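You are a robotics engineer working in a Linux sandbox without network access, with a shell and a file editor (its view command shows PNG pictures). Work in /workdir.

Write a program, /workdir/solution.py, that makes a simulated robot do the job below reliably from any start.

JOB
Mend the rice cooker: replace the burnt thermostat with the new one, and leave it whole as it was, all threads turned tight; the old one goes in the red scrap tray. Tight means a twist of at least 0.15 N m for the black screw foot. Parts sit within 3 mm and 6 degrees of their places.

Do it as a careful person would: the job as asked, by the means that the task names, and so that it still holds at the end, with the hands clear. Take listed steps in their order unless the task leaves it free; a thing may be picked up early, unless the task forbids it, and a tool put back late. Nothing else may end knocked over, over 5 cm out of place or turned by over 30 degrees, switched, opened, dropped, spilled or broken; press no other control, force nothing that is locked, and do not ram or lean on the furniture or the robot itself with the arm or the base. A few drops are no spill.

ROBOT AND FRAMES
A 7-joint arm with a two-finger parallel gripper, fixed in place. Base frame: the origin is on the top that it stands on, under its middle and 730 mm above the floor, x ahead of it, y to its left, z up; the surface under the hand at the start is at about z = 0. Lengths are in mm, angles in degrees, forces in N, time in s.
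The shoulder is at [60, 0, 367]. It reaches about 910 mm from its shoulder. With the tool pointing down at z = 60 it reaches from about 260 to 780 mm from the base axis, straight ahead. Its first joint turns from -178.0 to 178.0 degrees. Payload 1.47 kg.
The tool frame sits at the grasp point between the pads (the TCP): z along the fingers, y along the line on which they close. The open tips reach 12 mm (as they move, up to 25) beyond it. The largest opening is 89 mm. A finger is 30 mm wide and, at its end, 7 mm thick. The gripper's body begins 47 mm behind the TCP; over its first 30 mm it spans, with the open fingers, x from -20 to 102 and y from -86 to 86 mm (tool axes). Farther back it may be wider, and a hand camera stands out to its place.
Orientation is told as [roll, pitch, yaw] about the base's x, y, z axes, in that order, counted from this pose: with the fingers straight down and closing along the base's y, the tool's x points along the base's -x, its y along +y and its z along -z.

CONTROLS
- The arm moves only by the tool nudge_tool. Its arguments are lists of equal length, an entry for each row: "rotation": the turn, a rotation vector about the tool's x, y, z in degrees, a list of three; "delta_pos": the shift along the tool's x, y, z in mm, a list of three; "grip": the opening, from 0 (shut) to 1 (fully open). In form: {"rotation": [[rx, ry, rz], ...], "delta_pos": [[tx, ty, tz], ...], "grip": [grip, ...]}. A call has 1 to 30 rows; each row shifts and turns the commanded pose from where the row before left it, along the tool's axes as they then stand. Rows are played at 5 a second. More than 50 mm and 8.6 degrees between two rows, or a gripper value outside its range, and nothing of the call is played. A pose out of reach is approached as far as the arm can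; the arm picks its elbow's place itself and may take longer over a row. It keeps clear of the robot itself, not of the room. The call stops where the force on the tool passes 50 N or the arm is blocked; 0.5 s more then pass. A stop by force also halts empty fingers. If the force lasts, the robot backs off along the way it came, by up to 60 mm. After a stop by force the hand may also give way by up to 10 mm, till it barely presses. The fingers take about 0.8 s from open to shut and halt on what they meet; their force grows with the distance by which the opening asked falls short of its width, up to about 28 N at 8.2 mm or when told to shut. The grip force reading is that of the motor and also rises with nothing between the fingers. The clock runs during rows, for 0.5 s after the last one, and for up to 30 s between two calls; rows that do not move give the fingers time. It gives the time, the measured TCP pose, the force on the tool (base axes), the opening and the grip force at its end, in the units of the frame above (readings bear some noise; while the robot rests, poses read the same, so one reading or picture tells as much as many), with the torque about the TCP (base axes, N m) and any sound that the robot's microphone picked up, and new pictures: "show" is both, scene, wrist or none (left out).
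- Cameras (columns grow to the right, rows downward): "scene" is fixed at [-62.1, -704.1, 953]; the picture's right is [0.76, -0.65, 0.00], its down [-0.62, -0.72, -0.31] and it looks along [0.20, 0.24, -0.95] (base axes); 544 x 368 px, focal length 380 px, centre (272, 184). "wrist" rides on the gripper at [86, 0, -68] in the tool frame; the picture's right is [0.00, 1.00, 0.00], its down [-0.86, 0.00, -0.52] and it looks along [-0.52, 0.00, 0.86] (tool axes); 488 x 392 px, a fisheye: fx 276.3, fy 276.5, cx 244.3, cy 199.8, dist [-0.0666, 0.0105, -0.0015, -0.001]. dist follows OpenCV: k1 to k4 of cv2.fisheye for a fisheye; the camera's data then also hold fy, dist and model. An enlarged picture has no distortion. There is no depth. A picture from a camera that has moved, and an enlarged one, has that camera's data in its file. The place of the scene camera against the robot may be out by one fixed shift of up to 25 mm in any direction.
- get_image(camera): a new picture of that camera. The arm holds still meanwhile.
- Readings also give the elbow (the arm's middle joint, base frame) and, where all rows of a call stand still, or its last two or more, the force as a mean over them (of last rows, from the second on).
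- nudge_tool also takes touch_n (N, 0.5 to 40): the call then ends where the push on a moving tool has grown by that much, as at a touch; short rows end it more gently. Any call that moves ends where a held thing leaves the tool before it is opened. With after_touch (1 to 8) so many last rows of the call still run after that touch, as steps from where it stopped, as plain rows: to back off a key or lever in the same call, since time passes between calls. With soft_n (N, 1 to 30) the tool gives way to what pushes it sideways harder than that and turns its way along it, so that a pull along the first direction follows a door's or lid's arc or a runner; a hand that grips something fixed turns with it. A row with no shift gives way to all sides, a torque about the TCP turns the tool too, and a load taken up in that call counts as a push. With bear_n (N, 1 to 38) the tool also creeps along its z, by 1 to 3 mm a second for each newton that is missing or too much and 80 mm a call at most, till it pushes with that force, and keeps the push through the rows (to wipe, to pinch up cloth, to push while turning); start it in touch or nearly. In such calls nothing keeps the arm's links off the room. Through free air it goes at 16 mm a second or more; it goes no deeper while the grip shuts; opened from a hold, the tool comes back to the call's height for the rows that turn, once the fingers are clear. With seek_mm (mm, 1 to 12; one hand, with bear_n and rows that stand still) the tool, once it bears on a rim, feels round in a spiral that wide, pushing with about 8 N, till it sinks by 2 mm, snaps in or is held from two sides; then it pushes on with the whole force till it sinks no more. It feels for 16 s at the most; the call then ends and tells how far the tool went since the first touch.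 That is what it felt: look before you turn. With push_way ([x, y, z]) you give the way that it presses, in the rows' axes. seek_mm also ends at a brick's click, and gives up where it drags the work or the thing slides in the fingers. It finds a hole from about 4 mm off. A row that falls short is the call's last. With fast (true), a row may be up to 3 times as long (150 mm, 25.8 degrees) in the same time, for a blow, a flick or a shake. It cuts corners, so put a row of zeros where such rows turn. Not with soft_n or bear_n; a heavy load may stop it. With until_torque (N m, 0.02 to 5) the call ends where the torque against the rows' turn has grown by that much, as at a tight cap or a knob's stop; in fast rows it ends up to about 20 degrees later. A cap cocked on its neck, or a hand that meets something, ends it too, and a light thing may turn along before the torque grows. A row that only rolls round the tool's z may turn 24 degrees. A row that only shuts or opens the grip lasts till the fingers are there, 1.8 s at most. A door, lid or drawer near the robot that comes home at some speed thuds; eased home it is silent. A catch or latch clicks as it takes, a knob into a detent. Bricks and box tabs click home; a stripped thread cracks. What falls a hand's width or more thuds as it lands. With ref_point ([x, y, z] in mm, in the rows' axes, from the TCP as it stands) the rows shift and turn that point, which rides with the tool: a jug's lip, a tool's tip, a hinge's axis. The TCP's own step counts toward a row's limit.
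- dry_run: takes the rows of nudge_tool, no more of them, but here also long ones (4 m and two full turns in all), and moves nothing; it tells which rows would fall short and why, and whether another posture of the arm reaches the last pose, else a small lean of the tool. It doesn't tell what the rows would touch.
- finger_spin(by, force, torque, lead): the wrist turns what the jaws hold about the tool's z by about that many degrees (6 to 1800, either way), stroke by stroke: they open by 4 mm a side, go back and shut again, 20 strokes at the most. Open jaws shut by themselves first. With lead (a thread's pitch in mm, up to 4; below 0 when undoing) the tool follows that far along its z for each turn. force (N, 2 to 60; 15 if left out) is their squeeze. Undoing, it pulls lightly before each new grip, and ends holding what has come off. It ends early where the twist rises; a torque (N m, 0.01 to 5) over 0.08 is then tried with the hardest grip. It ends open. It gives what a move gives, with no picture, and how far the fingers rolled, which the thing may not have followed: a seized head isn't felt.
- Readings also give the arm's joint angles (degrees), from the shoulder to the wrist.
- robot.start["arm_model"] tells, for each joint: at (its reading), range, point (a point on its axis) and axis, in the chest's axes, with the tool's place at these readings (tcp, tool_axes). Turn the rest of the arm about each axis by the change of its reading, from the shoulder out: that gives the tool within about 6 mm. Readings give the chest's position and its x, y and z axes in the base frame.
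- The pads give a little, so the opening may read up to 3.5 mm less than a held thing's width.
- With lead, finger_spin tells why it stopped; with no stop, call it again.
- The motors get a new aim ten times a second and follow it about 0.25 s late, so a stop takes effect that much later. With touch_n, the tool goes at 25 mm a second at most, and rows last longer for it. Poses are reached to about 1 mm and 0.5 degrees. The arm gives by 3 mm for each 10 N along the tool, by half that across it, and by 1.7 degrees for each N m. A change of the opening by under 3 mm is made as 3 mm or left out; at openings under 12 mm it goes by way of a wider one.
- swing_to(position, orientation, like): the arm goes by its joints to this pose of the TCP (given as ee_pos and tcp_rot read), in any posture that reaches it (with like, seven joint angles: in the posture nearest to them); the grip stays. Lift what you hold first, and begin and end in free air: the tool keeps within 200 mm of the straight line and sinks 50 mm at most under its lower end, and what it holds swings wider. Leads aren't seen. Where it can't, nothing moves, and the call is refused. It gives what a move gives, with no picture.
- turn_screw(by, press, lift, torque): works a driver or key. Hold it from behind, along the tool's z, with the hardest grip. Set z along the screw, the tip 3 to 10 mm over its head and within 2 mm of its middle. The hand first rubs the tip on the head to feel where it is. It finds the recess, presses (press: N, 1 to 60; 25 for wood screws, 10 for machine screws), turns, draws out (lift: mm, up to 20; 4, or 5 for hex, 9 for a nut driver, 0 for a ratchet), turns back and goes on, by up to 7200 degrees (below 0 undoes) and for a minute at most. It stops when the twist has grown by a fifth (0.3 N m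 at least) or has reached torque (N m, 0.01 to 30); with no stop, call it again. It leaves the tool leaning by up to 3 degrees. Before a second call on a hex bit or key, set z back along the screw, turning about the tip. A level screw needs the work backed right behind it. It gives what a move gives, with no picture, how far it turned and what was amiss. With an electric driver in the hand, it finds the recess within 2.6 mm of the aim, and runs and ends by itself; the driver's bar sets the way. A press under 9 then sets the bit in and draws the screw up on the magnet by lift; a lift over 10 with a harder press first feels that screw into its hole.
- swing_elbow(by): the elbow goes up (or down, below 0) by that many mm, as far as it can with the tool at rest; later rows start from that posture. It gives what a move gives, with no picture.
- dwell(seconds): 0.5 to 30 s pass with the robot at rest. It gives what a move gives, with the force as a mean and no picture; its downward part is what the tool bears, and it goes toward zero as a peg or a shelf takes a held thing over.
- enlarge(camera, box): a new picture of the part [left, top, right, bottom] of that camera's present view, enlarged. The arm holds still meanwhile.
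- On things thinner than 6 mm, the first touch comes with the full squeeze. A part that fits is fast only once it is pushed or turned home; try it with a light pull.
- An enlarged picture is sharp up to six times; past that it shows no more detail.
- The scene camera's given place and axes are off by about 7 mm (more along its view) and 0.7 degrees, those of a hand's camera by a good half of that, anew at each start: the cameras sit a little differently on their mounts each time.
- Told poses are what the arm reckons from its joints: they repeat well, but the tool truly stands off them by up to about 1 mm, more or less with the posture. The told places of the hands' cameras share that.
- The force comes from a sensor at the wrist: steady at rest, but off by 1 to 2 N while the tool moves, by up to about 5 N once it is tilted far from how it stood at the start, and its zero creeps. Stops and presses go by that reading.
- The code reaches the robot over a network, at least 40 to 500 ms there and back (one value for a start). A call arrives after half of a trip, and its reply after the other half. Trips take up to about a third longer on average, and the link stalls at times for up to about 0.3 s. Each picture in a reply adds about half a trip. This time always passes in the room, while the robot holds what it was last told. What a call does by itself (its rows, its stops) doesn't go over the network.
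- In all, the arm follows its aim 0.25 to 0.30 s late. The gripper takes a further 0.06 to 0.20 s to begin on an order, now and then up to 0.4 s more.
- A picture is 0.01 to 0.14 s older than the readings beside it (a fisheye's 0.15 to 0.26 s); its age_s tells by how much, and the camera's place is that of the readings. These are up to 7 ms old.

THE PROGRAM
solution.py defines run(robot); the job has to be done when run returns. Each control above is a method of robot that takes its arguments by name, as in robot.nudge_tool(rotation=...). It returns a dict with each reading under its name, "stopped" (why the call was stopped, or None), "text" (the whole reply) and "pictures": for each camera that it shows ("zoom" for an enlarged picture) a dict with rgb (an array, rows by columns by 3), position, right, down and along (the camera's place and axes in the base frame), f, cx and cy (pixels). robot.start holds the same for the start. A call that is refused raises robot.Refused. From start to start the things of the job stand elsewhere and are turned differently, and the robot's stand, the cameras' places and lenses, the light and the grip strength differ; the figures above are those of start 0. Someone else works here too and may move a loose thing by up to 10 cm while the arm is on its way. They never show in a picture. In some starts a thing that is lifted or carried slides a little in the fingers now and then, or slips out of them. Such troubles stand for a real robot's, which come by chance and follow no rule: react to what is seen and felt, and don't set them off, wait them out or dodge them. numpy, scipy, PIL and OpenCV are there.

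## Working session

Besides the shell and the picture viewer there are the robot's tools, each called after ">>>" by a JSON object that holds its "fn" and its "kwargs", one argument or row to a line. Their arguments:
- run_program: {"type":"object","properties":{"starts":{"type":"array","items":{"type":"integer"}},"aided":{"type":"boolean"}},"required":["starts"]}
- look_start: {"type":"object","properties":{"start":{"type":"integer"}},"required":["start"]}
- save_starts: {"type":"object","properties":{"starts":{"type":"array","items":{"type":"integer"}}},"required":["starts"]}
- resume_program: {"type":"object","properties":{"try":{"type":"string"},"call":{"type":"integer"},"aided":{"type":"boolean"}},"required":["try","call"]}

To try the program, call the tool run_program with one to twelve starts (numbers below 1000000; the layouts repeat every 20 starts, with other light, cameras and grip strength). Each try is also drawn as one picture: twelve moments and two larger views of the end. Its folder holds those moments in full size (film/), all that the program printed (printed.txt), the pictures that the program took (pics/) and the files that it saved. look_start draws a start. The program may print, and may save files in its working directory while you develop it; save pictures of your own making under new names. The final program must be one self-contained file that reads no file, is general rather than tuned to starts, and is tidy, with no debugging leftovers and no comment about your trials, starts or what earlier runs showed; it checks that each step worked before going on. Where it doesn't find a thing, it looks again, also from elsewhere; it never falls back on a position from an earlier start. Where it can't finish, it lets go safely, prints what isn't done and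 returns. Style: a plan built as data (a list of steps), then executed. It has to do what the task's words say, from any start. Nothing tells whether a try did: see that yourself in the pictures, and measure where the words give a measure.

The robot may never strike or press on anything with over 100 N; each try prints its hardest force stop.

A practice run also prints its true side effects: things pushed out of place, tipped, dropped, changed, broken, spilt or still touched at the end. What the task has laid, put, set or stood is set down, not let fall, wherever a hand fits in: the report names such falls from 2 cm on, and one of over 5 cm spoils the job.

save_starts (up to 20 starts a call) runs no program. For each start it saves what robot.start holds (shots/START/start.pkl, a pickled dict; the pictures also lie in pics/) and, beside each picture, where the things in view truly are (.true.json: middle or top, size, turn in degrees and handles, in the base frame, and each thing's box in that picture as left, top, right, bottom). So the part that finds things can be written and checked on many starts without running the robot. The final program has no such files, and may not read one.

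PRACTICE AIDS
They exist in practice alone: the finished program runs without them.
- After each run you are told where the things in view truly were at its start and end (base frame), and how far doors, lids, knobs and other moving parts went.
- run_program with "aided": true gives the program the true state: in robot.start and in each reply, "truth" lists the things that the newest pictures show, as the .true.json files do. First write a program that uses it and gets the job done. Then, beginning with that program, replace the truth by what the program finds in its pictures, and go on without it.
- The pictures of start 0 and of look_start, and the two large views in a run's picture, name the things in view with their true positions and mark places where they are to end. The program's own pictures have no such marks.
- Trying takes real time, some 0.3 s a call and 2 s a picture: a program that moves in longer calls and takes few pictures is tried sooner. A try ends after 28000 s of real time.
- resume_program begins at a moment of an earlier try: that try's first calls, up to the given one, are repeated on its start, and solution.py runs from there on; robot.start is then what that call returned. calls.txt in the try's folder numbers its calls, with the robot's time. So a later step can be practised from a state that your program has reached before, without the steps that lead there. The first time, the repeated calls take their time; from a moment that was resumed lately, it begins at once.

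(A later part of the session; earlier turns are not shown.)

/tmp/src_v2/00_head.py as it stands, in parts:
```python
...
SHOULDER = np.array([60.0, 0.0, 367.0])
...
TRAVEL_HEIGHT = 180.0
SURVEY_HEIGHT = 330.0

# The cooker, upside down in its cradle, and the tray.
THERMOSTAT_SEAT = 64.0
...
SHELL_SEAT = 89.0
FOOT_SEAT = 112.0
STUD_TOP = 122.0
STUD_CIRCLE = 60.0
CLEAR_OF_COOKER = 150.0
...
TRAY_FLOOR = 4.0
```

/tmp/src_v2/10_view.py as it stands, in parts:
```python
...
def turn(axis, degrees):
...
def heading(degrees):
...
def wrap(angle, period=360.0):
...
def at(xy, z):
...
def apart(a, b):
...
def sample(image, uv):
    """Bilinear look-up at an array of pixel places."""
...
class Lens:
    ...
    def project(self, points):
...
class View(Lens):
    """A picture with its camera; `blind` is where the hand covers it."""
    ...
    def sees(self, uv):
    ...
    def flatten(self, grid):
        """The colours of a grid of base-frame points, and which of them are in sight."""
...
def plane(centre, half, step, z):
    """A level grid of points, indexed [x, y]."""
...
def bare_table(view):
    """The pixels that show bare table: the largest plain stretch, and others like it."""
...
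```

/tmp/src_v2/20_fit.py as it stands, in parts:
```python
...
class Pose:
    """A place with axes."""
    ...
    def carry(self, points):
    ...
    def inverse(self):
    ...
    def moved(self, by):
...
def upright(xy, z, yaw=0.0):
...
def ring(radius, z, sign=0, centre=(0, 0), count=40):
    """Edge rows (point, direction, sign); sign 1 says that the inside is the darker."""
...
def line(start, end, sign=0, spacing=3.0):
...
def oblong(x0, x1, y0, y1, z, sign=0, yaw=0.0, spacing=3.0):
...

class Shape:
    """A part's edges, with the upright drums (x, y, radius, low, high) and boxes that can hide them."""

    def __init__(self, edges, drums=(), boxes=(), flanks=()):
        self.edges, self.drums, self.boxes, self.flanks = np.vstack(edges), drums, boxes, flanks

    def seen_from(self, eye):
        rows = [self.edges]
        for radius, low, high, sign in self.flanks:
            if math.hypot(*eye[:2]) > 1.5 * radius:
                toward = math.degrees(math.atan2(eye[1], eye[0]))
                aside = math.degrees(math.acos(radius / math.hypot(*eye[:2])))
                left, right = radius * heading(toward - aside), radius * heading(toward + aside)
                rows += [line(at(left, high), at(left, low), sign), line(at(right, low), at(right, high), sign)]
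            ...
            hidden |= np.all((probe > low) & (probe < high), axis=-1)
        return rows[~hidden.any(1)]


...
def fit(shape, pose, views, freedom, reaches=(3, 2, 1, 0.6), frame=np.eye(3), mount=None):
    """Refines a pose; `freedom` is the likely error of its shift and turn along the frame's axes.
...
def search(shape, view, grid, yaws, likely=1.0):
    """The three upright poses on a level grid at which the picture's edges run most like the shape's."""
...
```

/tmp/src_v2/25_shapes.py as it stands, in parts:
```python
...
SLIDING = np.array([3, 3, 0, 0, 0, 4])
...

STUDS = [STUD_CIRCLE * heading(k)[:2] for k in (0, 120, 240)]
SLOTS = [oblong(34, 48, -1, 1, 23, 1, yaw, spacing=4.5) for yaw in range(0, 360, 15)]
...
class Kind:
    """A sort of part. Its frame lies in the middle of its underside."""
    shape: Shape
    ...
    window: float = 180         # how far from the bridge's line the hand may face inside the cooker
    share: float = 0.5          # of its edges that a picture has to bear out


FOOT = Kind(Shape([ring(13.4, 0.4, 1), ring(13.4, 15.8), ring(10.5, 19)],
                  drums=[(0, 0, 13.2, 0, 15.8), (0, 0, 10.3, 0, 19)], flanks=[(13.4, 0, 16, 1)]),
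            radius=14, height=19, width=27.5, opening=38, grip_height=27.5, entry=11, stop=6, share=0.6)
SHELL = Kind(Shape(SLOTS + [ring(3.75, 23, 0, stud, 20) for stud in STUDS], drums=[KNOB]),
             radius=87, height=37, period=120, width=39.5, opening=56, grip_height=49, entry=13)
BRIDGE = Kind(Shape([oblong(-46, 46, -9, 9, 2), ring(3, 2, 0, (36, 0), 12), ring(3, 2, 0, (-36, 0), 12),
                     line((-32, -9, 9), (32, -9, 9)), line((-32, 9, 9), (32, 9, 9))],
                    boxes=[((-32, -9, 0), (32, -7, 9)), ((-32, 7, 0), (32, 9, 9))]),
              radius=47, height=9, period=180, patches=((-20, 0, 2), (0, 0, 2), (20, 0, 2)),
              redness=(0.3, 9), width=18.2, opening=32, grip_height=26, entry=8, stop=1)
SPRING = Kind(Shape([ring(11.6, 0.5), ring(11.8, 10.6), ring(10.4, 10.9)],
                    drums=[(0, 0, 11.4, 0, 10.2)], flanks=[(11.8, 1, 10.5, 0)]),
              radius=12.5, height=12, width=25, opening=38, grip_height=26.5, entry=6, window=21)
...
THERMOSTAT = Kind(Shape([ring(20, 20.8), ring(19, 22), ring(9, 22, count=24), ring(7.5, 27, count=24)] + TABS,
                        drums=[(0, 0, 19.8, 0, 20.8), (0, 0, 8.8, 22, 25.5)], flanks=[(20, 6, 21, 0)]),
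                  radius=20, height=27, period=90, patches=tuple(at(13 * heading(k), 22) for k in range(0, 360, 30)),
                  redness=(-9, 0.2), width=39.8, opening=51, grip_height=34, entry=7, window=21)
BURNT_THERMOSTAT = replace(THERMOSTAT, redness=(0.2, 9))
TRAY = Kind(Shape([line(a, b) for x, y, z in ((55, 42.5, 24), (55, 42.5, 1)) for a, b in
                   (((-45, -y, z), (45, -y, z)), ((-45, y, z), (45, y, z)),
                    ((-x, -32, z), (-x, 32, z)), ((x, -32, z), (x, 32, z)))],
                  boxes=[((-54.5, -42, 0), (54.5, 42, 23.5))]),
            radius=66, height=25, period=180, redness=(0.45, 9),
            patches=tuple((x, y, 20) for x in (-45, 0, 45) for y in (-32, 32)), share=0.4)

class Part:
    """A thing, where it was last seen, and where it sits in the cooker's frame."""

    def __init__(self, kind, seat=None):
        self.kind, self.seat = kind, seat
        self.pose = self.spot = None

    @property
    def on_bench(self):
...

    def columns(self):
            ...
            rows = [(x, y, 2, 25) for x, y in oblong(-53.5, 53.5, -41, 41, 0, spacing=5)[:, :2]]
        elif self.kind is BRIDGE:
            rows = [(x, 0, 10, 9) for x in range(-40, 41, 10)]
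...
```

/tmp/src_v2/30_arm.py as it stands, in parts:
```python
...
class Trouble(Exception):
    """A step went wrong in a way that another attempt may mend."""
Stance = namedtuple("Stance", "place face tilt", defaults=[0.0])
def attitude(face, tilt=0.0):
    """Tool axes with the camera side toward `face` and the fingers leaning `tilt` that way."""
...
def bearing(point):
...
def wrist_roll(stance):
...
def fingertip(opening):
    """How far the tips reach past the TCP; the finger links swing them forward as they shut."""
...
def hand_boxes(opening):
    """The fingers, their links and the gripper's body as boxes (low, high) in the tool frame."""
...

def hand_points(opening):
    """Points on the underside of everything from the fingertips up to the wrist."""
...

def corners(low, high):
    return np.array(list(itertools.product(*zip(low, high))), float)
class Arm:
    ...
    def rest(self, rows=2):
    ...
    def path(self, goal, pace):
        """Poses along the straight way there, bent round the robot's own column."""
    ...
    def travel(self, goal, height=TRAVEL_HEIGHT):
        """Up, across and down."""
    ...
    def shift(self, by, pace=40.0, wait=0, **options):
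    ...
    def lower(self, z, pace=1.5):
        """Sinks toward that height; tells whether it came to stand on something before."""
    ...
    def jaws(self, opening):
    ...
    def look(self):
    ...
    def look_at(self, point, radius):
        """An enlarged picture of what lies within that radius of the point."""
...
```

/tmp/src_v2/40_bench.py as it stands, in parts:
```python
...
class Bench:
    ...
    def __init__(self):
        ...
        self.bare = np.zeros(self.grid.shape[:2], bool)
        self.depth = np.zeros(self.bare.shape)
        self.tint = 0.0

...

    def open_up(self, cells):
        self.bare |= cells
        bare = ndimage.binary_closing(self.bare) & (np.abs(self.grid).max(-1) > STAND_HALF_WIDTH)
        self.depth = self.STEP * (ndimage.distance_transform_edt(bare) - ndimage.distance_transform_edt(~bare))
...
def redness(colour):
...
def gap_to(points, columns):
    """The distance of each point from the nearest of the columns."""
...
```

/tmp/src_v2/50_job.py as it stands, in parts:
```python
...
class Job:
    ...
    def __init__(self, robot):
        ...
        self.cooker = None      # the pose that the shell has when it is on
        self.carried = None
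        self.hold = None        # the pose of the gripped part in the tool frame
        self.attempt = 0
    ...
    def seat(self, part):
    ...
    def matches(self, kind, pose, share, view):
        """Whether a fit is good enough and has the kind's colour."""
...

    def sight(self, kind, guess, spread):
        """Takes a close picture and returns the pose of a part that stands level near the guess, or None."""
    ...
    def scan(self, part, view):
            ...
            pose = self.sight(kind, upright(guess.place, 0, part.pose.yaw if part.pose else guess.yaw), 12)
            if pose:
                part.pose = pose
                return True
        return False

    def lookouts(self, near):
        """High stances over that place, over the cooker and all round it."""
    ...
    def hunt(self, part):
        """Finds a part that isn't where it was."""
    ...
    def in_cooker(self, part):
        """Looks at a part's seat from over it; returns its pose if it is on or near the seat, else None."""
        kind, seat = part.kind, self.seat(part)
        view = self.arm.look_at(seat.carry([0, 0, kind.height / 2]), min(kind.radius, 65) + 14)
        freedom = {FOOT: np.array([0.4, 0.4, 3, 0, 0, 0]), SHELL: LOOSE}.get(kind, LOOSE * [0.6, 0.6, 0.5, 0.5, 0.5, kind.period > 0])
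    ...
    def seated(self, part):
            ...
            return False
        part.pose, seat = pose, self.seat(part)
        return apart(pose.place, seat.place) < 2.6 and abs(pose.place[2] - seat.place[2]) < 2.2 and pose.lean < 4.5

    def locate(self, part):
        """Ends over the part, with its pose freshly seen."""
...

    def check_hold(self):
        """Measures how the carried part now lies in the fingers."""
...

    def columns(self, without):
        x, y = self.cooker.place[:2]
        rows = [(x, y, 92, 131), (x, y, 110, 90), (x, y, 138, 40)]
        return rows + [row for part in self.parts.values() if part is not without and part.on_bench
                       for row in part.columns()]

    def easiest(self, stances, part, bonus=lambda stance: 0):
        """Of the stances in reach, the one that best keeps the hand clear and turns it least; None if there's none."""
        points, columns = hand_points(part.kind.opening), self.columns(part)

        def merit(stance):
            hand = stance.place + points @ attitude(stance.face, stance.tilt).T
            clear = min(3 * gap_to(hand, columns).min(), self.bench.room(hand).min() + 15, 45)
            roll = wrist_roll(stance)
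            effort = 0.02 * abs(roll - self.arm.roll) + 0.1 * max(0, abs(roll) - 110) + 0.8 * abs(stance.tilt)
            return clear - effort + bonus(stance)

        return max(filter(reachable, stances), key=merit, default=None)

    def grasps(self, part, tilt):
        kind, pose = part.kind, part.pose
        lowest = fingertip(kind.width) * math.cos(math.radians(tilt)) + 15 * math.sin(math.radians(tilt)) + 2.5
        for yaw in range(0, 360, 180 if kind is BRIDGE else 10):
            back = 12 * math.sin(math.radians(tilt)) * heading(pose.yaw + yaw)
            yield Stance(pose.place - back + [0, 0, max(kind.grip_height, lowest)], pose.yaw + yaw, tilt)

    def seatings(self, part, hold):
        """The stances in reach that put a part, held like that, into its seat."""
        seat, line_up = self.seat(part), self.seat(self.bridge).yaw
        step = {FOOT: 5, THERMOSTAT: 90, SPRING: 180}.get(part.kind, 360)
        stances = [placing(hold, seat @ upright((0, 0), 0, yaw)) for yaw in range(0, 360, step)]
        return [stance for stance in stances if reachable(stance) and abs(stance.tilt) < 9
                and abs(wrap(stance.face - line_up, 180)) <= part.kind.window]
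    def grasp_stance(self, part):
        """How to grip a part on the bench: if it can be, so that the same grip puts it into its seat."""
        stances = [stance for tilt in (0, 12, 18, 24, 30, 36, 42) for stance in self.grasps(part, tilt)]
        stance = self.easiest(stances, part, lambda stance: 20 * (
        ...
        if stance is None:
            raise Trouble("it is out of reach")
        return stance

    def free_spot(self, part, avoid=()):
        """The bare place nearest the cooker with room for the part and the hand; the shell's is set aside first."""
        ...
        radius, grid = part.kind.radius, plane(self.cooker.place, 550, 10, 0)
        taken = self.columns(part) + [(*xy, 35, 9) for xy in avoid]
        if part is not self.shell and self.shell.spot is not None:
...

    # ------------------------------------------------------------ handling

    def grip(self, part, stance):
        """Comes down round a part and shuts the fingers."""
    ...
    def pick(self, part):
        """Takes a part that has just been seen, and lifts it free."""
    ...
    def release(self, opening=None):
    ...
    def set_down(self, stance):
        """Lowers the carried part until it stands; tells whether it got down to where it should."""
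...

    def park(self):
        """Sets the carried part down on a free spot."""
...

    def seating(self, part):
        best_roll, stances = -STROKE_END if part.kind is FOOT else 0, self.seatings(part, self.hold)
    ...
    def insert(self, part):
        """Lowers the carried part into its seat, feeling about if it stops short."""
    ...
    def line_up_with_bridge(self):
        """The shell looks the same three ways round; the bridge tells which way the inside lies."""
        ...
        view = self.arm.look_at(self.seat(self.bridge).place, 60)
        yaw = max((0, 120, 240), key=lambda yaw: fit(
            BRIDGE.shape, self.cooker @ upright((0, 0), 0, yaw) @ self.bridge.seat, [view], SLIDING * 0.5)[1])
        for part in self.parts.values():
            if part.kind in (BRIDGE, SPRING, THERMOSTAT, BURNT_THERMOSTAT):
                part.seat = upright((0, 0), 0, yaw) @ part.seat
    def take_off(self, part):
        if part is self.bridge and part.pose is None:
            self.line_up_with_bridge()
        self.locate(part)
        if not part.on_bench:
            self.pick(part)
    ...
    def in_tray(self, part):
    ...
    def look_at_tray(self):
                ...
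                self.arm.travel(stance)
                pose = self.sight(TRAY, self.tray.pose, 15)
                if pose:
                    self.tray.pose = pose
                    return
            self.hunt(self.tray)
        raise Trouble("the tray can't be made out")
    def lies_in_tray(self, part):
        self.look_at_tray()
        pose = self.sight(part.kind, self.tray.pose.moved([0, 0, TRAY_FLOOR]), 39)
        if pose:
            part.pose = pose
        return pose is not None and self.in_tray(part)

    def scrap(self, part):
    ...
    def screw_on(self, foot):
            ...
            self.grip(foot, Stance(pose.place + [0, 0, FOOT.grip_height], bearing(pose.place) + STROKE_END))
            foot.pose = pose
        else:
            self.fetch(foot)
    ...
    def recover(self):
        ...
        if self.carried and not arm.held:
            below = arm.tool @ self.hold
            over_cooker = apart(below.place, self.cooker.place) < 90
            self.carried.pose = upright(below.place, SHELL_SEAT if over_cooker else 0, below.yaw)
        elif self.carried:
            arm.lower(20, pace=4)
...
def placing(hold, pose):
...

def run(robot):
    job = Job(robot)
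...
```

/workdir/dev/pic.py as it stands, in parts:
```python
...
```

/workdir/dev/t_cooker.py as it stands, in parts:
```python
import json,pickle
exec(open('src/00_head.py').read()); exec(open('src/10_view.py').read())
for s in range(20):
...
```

View /tmp/m.png

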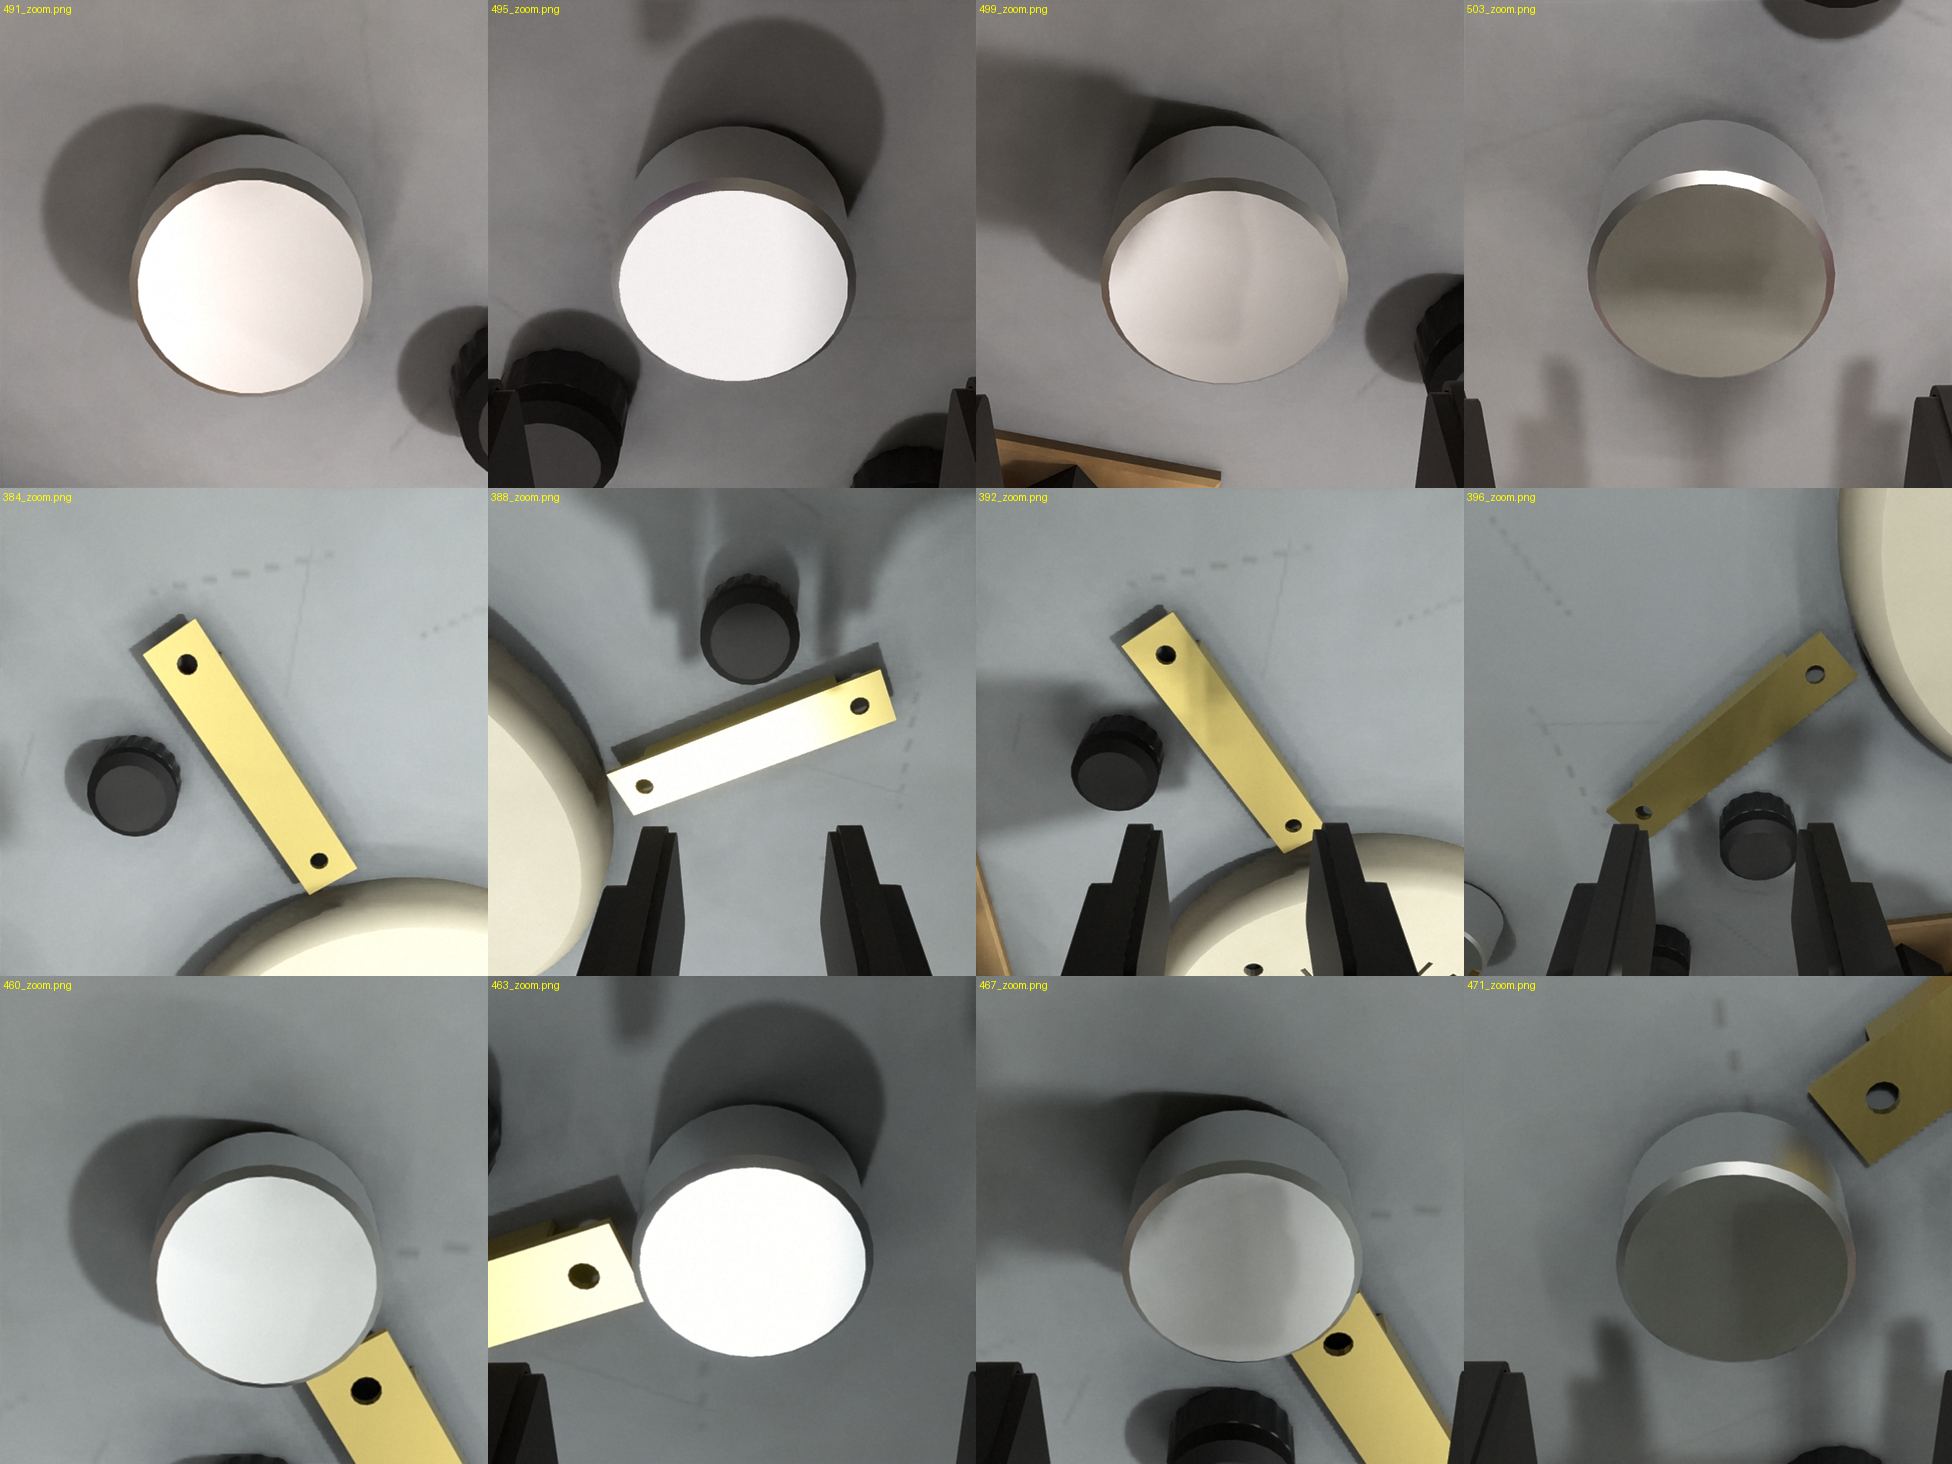

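```bash
cd /workdir; cat > /tmp/cr.py <<'E'
exec(open('/workdir/dev/base.py').read())
sys.path.insert(0,'/workdir/dev')
from pic import picmap
run='014_start103'
F=pickle.load(open(f'/workdir/runs/{run}/fits.pkl','rb')); mount=F[-1]['mount']
C=upright((492.8,-115.3),0,45)
fs=[f for f in glob.glob('/workdir/runs/018_start103/pics/*wrist.png')]+sorted(glob.glob(f'/workdir/runs/{run}/pics/0[01]*wrist.png'))
def at_(f):
    v=View(loadpic(f),mount); return v
ims=[]
sel=['/workdir/runs/018_start103/pics/384_wrist.png','/workdir/runs/018_start103/pics/407_wrist.png','/workdir/runs/018_start103/pics/430_wrist.png']
for z in (6,30):
  for f in sel:
    v=at_(f)
    g=plane((0,0),160,0.6,z); col,seen=v.flatten(C.carry(g))
    im=(col*seen[...,None]).transpose(1,0,2)[::-1].copy()
    for k in range(-150,151,50):
        p=int((k+160)/0.6); im[p,:]=im[p,:]*0.5+[0,128,0]; im[:,p]=im[:,p]*0.5+[0,128,0]
    ims.append(im)
save(tile(ims,3))
E
python /tmp/cr.py
```

```text
(no output)
```

View /tmp/m.png

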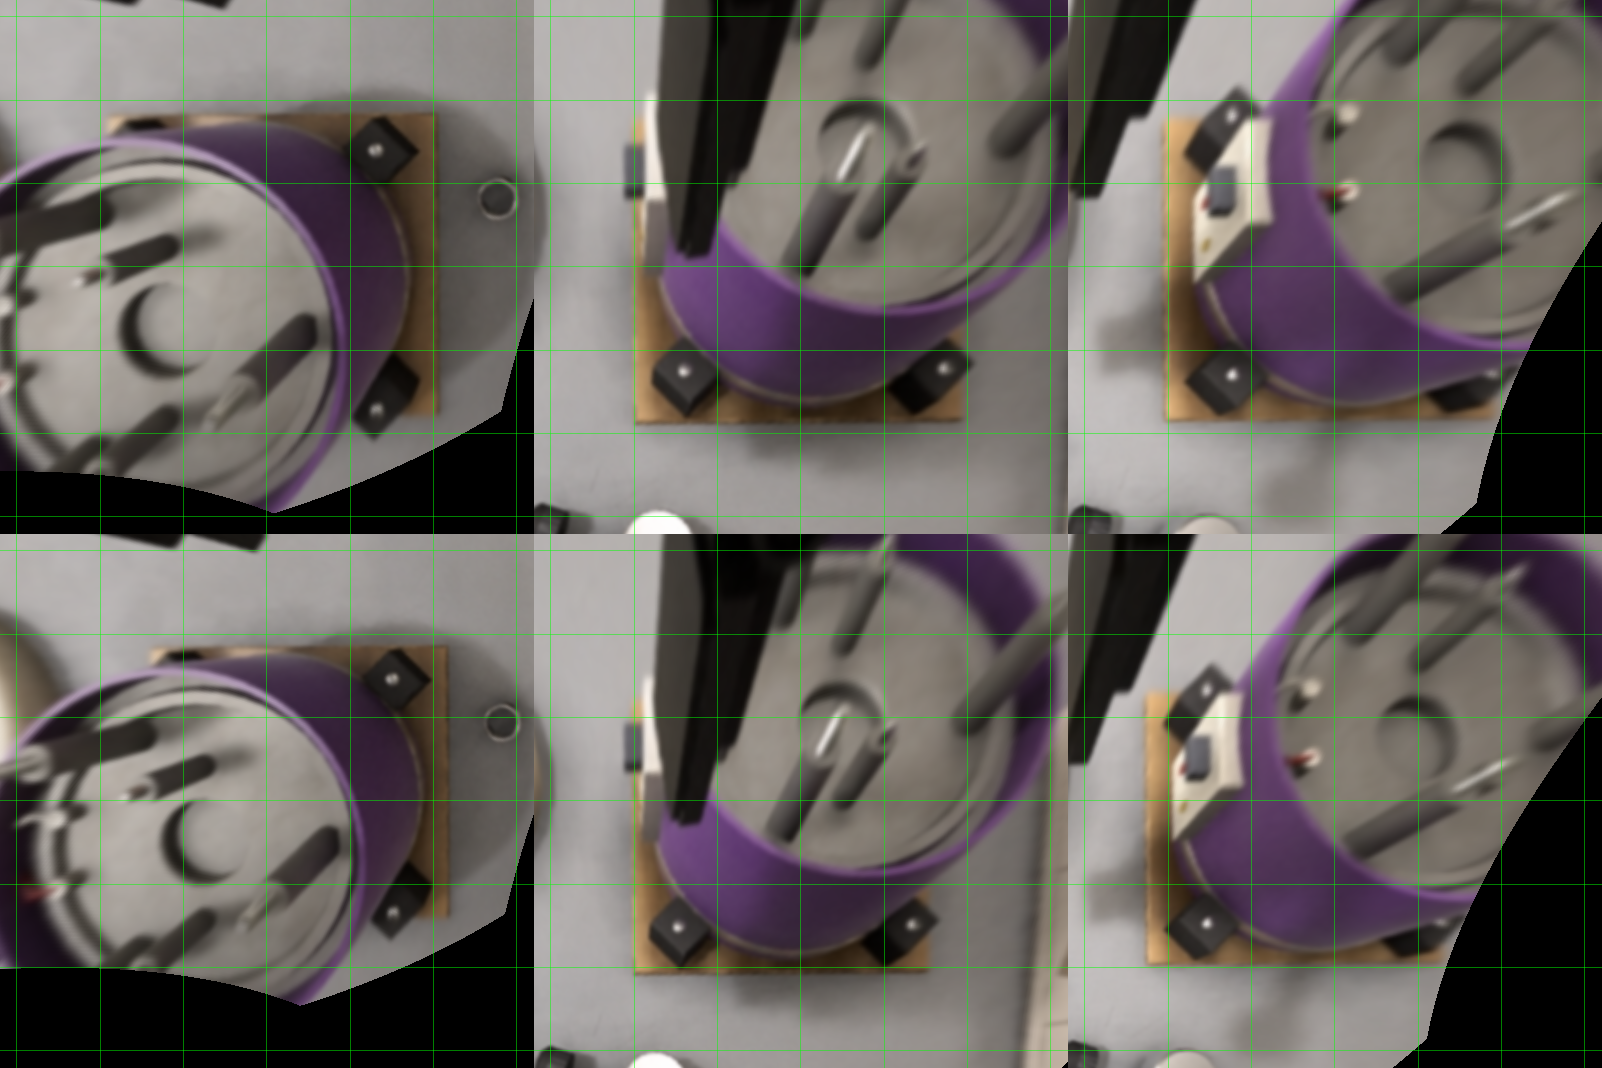

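```bash
cd /workdir; python - <<'E'
import re
def sub(f,a,b,n=1):
    s=open(f).read(); assert s.count(a)>=1,(f,a); 
    if n==1: assert s.count(a)==1,(f,a,s.count(a))
    open(f,'w').write(s.replace(a,b))
f='src/20_fit.py'
sub(f,'''class Shape:
    """A part's edges, with the upright drums (x, y, radius, low, high) and boxes that can hide them."""

    def __init__(self, edges, drums=(), boxes=(), flanks=()):
        self.edges, self.drums, self.boxes, self.flanks = np.vstack(edges), drums, boxes, flanks

    def seen_from(self, eye):
        rows = [self.edges]
''','''class Shape:
    """A part's edges, with the upright drums (x, y, radius, low, high) and boxes that can hide them."""

    def __init__(self, edges, drums=(), boxes=(), flanks=(), frame=Pose((0, 0, 0))):
        self.edges, self.drums, self.boxes, self.flanks, self.frame = np.vstack(edges), drums, boxes, flanks, frame

    def tipped(self, degrees, x, z):
        """The same shape tipped toward +x, with the middle of its underside there."""
        return Shape([self.edges], self.drums, self.boxes, self.flanks, Pose((x, 0, z), turn("y", degrees)))

    def seen_from(self, eye):
        rows, eye = [self.edges], self.frame.inverse().carry(eye)
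''')
sub(f,'''        return rows[~hidden.any(1)]
''','''        rows = rows[~hidden.any(1)]
        return np.column_stack([self.frame.carry(rows[:, :3]), rows[:, 3:6] @ self.frame.axes.T, rows[:, 6]])
''')
f='src/25_shapes.py'
sub(f,'''    """A sort of part. Its frame lies in the middle of its underside."""''','''    """A sort of part in one way of resting. Its frame is level and lies under its middle, on what bears it."""''')
sub(f,'''    share: float = 0.5          # of its edges that a picture has to bear out
''','''    share: float = 0.5          # of its edges that a picture has to bear out
    righting: float = 0         # if it is overturned: the hand's tilt at which it is let go to tip it up ...
    handle: float = 0           # ... and how far from its middle it is gripped for that
''')
sub(f,'''

class Part:
    """A thing, where it was last seen, and where it sits in the cooker's frame."""

    def __init__(self, kind, seat=None):
        self.kind, self.seat = kind, seat
''','''

def lying(kind, shape, middle):
    """A round part on its side, with its top toward +x; `middle` is the height of its widest stretch."""
    return replace(kind, shape=shape.tipped(90, -middle, kind.width / 2), radius=math.hypot(kind.radius, middle),
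                   height=kind.width, period=360, redness=(-9, 9), share=0.62, righting=55)


def inverted(kind, shape, **changes):
    changes = {"period": 0, "righting": 55, **changes}
    return replace(kind, shape=shape.tipped(180, 0, kind.height), redness=(-9, 9), share=0.62, **changes)


FALLEN_FOOT = Shape([ring(13.4, 0), ring(13.4, 15.8), ring(10.5, 19), ring(4.2, 0, -1, count=24)],
                    drums=FOOT.shape.drums, flanks=FOOT.shape.flanks)
FALLEN_THERMOSTAT = Shape([ring(18.8, 0), ring(20, 1.2), ring(20, 20.8), ring(9, 22, count=24), ring(7.5, 27, count=24)],
                          drums=[(0, 0, 18.6, 0, 22), (0, 0, 19.8, 1.2, 20.8), (0, 0, 7.3, 22, 27)],
                          flanks=[(20, 1, 21, 0)])
FALLEN_BRIDGE = Shape([oblong(-46, 46, -9, 9, 0), ring(3, 0, 0, (36, 0), 12), ring(3, 0, 0, (-36, 0), 12),
                       line((-32, -9, 9), (32, -9, 9)), line((-32, 9, 9), (32, 9, 9))],
                      boxes=[((-46, -8.9, 0), (46, 8.9, 9))])
OVERTURNED = {
    FOOT: [lying(FOOT, FALLEN_FOOT, 8), inverted(FOOT, FALLEN_FOOT)],
    SPRING: [lying(SPRING, SPRING.shape, 6)],
    BRIDGE: [inverted(BRIDGE, FALLEN_BRIDGE, period=180, righting=78, handle=24)],
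    THERMOSTAT: [lying(THERMOSTAT, FALLEN_THERMOSTAT, 11), inverted(THERMOSTAT, FALLEN_THERMOSTAT)]}
OVERTURNED[BURNT_THERMOSTAT] = OVERTURNED[THERMOSTAT]


class Part:
    """A thing, how and where it was last seen, and where it sits in the cooker's frame."""

    def __init__(self, kind, seat=None):
        self.sort, self.kind, self.seat = kind, kind, seat
''')
sub(f,'''        elif self.kind is BRIDGE:''','''        elif self.sort is BRIDGE:''')
sub(f,'''STUDS = [''','''CRADLE = [(0, 0, 88, 112), (0, 0, 75, 131), (-76, 0, 34, 80)] + [(x, y, 21, 30) for x in (-72, 72) for y in (-69, 69)]
STUDS = [''')
sub('src/00_head.py','''STUD_TOP = 122.0
''','')
sub('src/00_head.py','''SURVEY_HEIGHT = 330.0
''','''SURVEY_HEIGHT = 330.0
BACKWARD_TILT = -30.0   # as far as the hand can lean at the table with its camera beneath
''')
E
python - <<'E'
import pickle
s=pickle.load(open('/workdir/shots/0/start.pkl','rb'))
for j in s['arm_model']['joints']: print(j)
E
```

```text
Traceback (most recent call last):
  File "<stdin>", line 3, in <module>
KeyError: 'joints'
```

```bash
cd /workdir; python - <<'E'
import pickle
s=pickle.load(open('/workdir/shots/0/start.pkl','rb'))
print(s['arm_model'])
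E
```

```text
{'at': [-98.39, 0.31, -1.34, 106.78, -0.01, 72.81, 80.28], 'range': [[-175.0, 175.0], [-116.0, 118.0], [-175.0, 175.0], [-3.0, 181.0], [-175.0, 175.0], [-95.0, 178.0], [-175.0, 175.0]], 'point': [[60.0, 0.0, 0.0], [60.0, 0.0, 0.0], [59.8, -1.6, 293.0], [50.9, -53.3, 292.7], [-8.2, -398.4, 266.2], [-8.2, -398.4, 266.2], [-21.1, -473.5, 169.3]], 'axis': [[0.0, 0.0, 1.0], [0.9893, -0.1459, 0.0], [-0.0008, -0.0054, 1.0], [0.9856, -0.1689, -0.0001], [-0.1615, -0.9421, -0.2938], [0.9856, -0.1688, -0.0003], [-0.0006, -0.0018, -1.0]], 'slides': [False, False, False, False, False, False, False], 'tcp': [-21.2, -473.8, 19.5], 'tool_axes': [[-1.0, -0.0001, 0.0006], [-0.0001, 1.0, -0.0018], [-0.0006, -0.0018, -1.0]]}
```

```bash
cd /workdir; cat > dev/sub.py <<'E'
def sub(f,a,b):
    f='/workdir/src/'+f
    s=open(f).read(); assert s.count(a)==1,(f,a[:60],s.count(a))
    open(f,'w').write(s.replace(a,b))
def between(f,a,b,new):
    f='/workdir/src/'+f
    s=open(f).read(); assert s.count(a)==1,(f,a[:60],s.count(a))
    i=s.index(a); j=s.index(b,i)
    open(f,'w').write(s[:i]+new+s[j:])
E
python - <<'E'
exec(open('/workdir/dev/sub.py').read())
f='50_job.py'
sub(f,'''        self.carried = None
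        self.hold = None ''','''        self.ways = (0, 120, 240)   # how far round from that the inside of the cooker may lie
        self.carried = None
        self.hold = None ''')
between(f,'    def sight(self','    def lookouts(','''    def best_fit(self, kind, guess, spread, view):
        """The level pose near the guess that a picture best bears out, and how well."""
        step = math.degrees(2.5 / min(kind.radius, 50))
        yaws = guess.yaw + np.arange(0, kind.period or step, step)
        starts = search(kind.shape, view, plane(guess.place, spread, 1.5, guess.place[2]), yaws)
        if kind is SHELL and starts:
            starts = [starts[0] @ upright((0, 0), 0, yaw) for yaw in range(0, 120, 15)]
        fits = [fit(kind.shape, start, [view], SLIDING * [1, 1, 1, 1, 1, kind.period > 0], (2, 1, 0.6))
                for start in starts]
        pose, share = max(fits, key=lambda result: result[1], default=(guess, 0))
        return upright(pose.place, pose.place[2], guess.yaw + wrap(pose.yaw - guess.yaw, kind.period or 1)), share

    def sight(self, part, guess, spread):
        """Takes a close picture; tells whether the part rests near the guess, and notes how."""
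        view = self.arm.look_at(guess.carry([0, 0, part.kind.height / 2]), min(part.kind.radius, 65) + spread + 5)
        fits = [(kind, *self.best_fit(kind, guess, spread, view)) for kind in [part.sort, *OVERTURNED.get(part.sort, ())]]
        kind, pose, share = max(fits, key=lambda result: result[2] + 0.05 * (result[0] is part.kind))
        if not self.matches(kind, pose, share, view):
            return False
        part.kind, part.pose = kind, pose
        return True

    def scan(self, part, view):
        """Looks for a part all over the table that a wide picture shows."""
        kind, step = part.sort, 3.0 if part.sort.radius < 60 else 4.0
        grid = plane(view.place, 1.5 * view.place[2], step, 0)
        table, middle = bare_table(view), view.project(grid + [0, 0, kind.height / 2])
        off = np.linalg.norm(plane((0, 0), step * round((kind.radius + 45) / step), step, 0), axis=-1)
        collar = ((off > kind.radius + 25) & (off < kind.radius + 45)).astype(np.float32)
        bare_round = cv2.filter2D(sample(table, view.project(grid)).astype(np.float32), -1, collar / collar.sum())
        could_be = view.sees(middle) & (sample(table, middle) == 0) & (bare_round > 0.15)
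        could_be[could_be] = gap_to(grid[could_be], self.columns(part)) > 0
        if kind is TRAY:
            could_be &= redness(sample(view.smooth, middle)) - self.bench.tint > TRAY.redness[0]
        yaws = np.arange(0, kind.period, 5) if kind.period > 90 else [0]
        return any(self.sight(part, upright(guess.place, 0, (part.pose or guess).yaw), 12)
                   for guess in search(kind.shape, view, grid, yaws, could_be * (0.2 + bare_round)))

''')
between(f,'        kind, seat = part.kind, self.seat(part)\n        view','        view = self.arm.look_at(seat','        kind, seat = part.sort, self.seat(part)\n')
between(f,'    def locate(self','    def check_hold(','''    def find(self, part):
        """Looks at a part's seat and, if it isn't there, all over the bench."""
        self.over_cooker(part)
        pose = self.in_cooker(part)
        if pose:
            part.kind, part.pose = part.sort, pose
        else:
            self.hunt(part)

    def locate(self, part):
        """Ends over the part, with its pose freshly seen."""
        if not part.on_bench:
            self.find(part)
            if not part.on_bench:
                return
        for _ in range(4):
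            stance, before = self.grasp_stance(part), part.pose
            self.arm.jaws(part.kind.opening)
            self.arm.travel(stance._replace(place=stance.place + [0, 0, 60]))
            if self.sight(part, before, 15):
                if apart(part.pose.place, before.place) < 10:
                    return
            elif not self.scan(part, self.arm.look()):
                self.hunt(part)
        raise Trouble("it can't be made out from close by")

''')
between(f,'    def columns(self, without)','    def seatings(','''    def columns(self, without):
        frames = [self.cooker @ upright((0, 0), 0, yaw) for yaw in self.ways]
        rows = [(*frame.carry([x, y, 0])[:2], radius, top) for frame in frames for x, y, radius, top in CRADLE]
        return rows + [row for part in self.parts.values() if part is not without and part.on_bench
                       for row in part.columns()]

    def clearance(self, stance, points, columns):
        """How well those points of the hand keep off known and unknown things; -inf where they would hit."""
        hand = stance.place + points @ attitude(stance.face, stance.tilt).T
        gap = gap_to(hand, columns).min()
        return min(3 * gap, self.bench.room(hand).min() + 15, 45) if gap > -1 else -math.inf

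    def easiest(self, stances, part, bonus=lambda stance: 0):
        """Of the stances in reach, the one that best keeps the hand clear and turns it least; None if there's none."""
        points, columns = hand_points(part.kind.opening), self.columns(part)

        def merit(stance):
            roll = wrist_roll(stance)
            effort = 0.02 * abs(roll - self.arm.roll) + 0.1 * max(0, abs(roll) - 110) + 0.8 * abs(stance.tilt)
            return self.clearance(stance, points, columns) - effort + bonus(stance)

        best = max(filter(reachable, stances), key=merit, default=None)
        return best if best and merit(best) > -math.inf else None

    def grasps(self, part, tilt):
        kind, pose = part.kind, part.pose
        cos, sin = math.cos(math.radians(tilt)), math.sin(math.radians(tilt))
        height = max(kind.grip_height, fingertip(kind.width) * cos + 15 * abs(sin) + 2.5)
        for yaw in range(0, 360, 180 if kind.period >= 180 else 10):
            yield Stance(pose.place - 12 * sin * heading(pose.yaw + yaw) + [0, 0, height], pose.yaw + yaw, tilt)

''')
sub(f,'''for tilt in (0, 12, 18, 24, 30, 36, 42) for stance''','''for tilt in (0, 12, 18, 24, 30, 36, 42, -15, -28) for stance''')
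sub(f,'''            raise Trouble("it is out of reach")''','''            raise Trouble("the hand can't get at it")''')
sub(f,'def free_spot(self, part, avoid=()):','def free_spot(self, part):')
sub(f,'self.columns(part) + [(*xy, 35, 9) for xy in avoid]','self.columns(part)')
sub(f,'''    # ------------------------------------------------------------ handling
''','''    def turning_place(self, part):
        """Where and which way an overturned part has to lie for the hand to have the most room to tip it up."""
        points, columns = hand_points(part.kind.opening, wrist=True), self.columns(part)
        grid = plane(self.cooker.place, 400, 25, 0).reshape(-1, 3)
        reach = np.linalg.norm(grid - at(SHOULDER, 0), axis=-1)
        room = np.minimum(gap_to(grid, columns), self.bench.room(grid)) - part.kind.radius
        places = [upright(spot, 0, bearing(spot) + aside) for spot in grid[(reach > 300) & (reach < 600) & (room > 20)]
                  for aside in (-110, -90, -70, 70, 90, 110)]

        def merit(place):
            clear = min(self.clearance(stance, points, columns) for stance in tipping(part.kind, place))
            return clear - 0.02 * apart(place.place, self.cooker.place)

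        best = max(places, key=merit, default=None)
        if best is None or merit(best) < -60:
            raise Trouble("there is no room to turn it over")
        return best

    # ------------------------------------------------------------ handling
''')
between(f,'    def park(self)','    def seating(self','''    def put_down(self, spot, yaws):
        """Sets the carried part down there, at the easiest of these yaws; tells whether the spot was free."""
        part = self.carried
        stance = self.easiest([placing(self.hold, upright(spot, 0, yaw)) for yaw in yaws], part)
        if stance:
            target = upright(spot, 0, (Pose(stance.place, attitude(*stance[1:])) @ self.hold).yaw)
            self.carry(stance, 35)
            if self.set_down(placing(self.hold, target)):
                pose = self.release()
                part.pose, part.spot = upright(pose.place, 0, pose.yaw), None
                return True
        self.bench.shun(spot, 20)
        return False

    def park(self):
        """Sets the carried part down on a free spot."""
        if not any(self.put_down(self.free_spot(self.carried), range(0, 360, 10)) for _ in range(3)):
            raise Trouble("every spot that looked free was taken")

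    def turn_over(self, part):
        """Takes an overturned part a step on: to a place with room, and there a quarter turn toward upright."""
        arm, kind, place = self.arm, part.kind, self.turning_place(part)
        askew = wrap(part.pose.yaw - place.yaw, kind.period or 1)
        if apart(part.pose.place, place.place) > 20 or abs(askew) > 15:
            self.pick(part)
            if not self.put_down(place.place, place.yaw + np.arange(0, 360, kind.period or 10)):
                self.park()
            return
        first, last = tipping(kind, upright(part.pose.place, 0, place.yaw + askew))
        self.grip(part, first)
        self.carried = part
        arm.travel(last._replace(place=last.place + [0, 0, 15]), last.place[2] + 45)
        if not arm.lower(last.place[2] - 20, pace=3):
            raise Trouble("it meets nothing to stand on")
        arm.shift([0, 0, 1.5])
        self.release()
        arm.rest(5)

    def make_room(self, part):
        """Takes away the loose parts that lie close by this one."""
        for other in self.parts.values():
            if other not in (part, self.tray) and other.on_bench:
                if gap_to(np.array(part.columns())[:, :3] * [1, 1, 0], other.columns()).min() < 35:
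                    self.locate(other)
                    self.pick(other)
                    self.park()

    def fetch(self, part):
        """Ends with the part in the fingers, held so that it can go into its seat, and over that seat."""
        if self.attempt > 1 and part.on_bench:
            self.make_room(part)
        for _ in range(7):
            self.locate(part)
            if part.kind.righting:
                self.turn_over(part)
                continue
            self.pick(part)
            if self.seatings(part, self.hold):
                self.carry(self.seating(part), part.kind.entry + 22)
                if self.seatings(part, self.hold):
                    return
            self.park()
        raise Trouble("it can't be gripped as its seat needs it")

''')
sub(f,'''        yaw = max((0, 120, 240), key=lambda yaw: fit(
            BRIDGE.shape, self.cooker @ upright((0, 0), 0, yaw) @ self.bridge.seat, [view], SLIDING * 0.5)[1])
        for part in self.parts.values():
            if part.kind in (BRIDGE, SPRING, THERMOSTAT, BURNT_THERMOSTAT):''','''        yaw = max(self.ways, key=lambda yaw: fit(
            BRIDGE.shape, self.cooker @ upright((0, 0), 0, yaw) @ self.bridge.seat, [view], SLIDING * 0.5)[1])
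        self.ways = (yaw,)
        for part in self.parts.values():
            if part.sort in (BRIDGE, SPRING, THERMOSTAT, BURNT_THERMOSTAT):''')
sub(f,'''        if part is self.bridge and part.pose is None:
            self.line_up_with_bridge()
        self.locate(part)
''','''        if part is self.bridge and len(self.ways) > 1:
            self.line_up_with_bridge()
        if not part.on_bench:
            self.find(part)
''')
sub(f,'''                pose = self.sight(TRAY, self.tray.pose, 15)
                if pose:
                    self.tray.pose = pose
                    return
''','''                if self.sight(self.tray, self.tray.pose, 15):
                    return
''')
sub(f,'''        pose = self.sight(part.kind, self.tray.pose.moved([0, 0, TRAY_FLOOR]), 39)
        if pose:
            part.pose = pose
        return pose is not None and self.in_tray(part)
''','''        return self.sight(part, self.tray.pose.moved([0, 0, TRAY_FLOOR]), 39) and self.in_tray(part)
''')
sub(f,'''        part.pose, seat = pose, self.seat(part)
''','''        part.kind, part.pose, seat = part.sort, pose, self.seat(part)
''')
sub(f,'''            foot.pose = pose
        else:''','''        else:''')
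sub(f,'''        if pose:
            self.grip(foot, Stance(pose.place''','''        if pose:
            foot.kind, foot.pose = FOOT, pose
            self.grip(foot, Stance(pose.place''')
sub(f,'''            below = arm.tool @ self.hold
            over_cooker = apart(below.place, self.cooker.place) < 90
            self.carried.pose = upright(below.place, SHELL_SEAT if over_cooker else 0, below.yaw)
''','''            lost = arm.tool @ self.hold
            self.carried.kind, self.carried.pose = self.carried.sort, upright(lost.place, TRAVEL_HEIGHT, lost.yaw)
''')
sub(f,'''def run(robot):''','''def tipping(kind, place):
    """The stances in which an overturned part at that place is gripped, and let go a quarter turn nearer to upright."""
    def stance(tilt, height):
        tips = place.carry([kind.handle, 0, height])
        return Stance(tips - fingertip(kind.width) * attitude(place.yaw, tilt)[:, 2], place.yaw, tilt)

    return stance(BACKWARD_TILT, 10), stance(kind.righting, kind.radius + kind.handle)


def run(robot):''')
f='40_bench.py'
sub(f,'''        self.depth = np.zeros(self.bare.shape)
''','''        self.taken = self.bare.copy()
        self.depth = np.zeros(self.bare.shape)
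''')
sub(f,'''    def open_up(self, cells):
        self.bare |= cells
        bare = ndimage.binary_closing(self.bare) &''','''    def shun(self, xy, radius):
        """Marks a place that turned out not to be free."""
        self.taken |= np.linalg.norm(self.grid - at(xy, 0), axis=-1) < radius
        self.open_up(False)

    def open_up(self, cells):
        self.bare |= cells
        bare = ndimage.binary_closing(self.bare) & ~self.taken &''')
f='30_arm.py'
between(f,'def hand_points(','def corners(','''def hand_points(opening, wrist=False):
    """Points on the underside of everything from the fingertips up to the flange, or on up the wrist."""
    camera, socket = ([33, -20, -100], [104, 20, -47]), ([-72, -22, -150], [-42, 22, -77])
    boxes = hand_boxes(opening) + [camera, socket, ([-42, -52, -200], [42, 52, -77])]
    boxes += [([-60, -y, -320], [60, y, z]) for y, z in ((50, -140), (110, -200), (130, -260), (130, -320)) if wrist]
    return np.array([(x, y, high[2]) for low, high in boxes
                     for x in np.linspace(low[0], high[0], 4) for y in np.linspace(low[1], high[1], 4)])


''')
E
grep -n "free_spot\|spot" src/50_job.py
```

```text
225:    def free_spot(self, part):
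227:        if part is not self.shell and not self.shell.on_bench and self.shell.spot is None:
228:            self.shell.spot = self.free_spot(self.shell)
231:        if part is not self.shell and self.shell.spot is not None:
232:            taken.append((*self.shell.spot, SHELL.radius, 9))
249:        places = [upright(spot, 0, bearing(spot) + aside) for spot in grid[(reach > 300) & (reach < 600) & (room > 20)]
314:    def put_down(self, spot, yaws):
315:        """Sets the carried part down there, at the easiest of these yaws; tells whether the spot was free."""
317:        stance = self.easiest([placing(self.hold, upright(spot, 0, yaw)) for yaw in yaws], part)
319:            target = upright(spot, 0, (Pose(stance.place, attitude(*stance[1:])) @ self.hold).yaw)
323:                part.pose, part.spot = upright(pose.place, 0, pose.yaw), None
325:        self.bench.shun(spot, 20)
329:        """Sets the carried part down on a free spot."""
330:        if not any(self.put_down(self.free_spot(self.carried), range(0, 360, 10)) for _ in range(3)):
331:            raise Trouble("every spot that looked free was taken")
```

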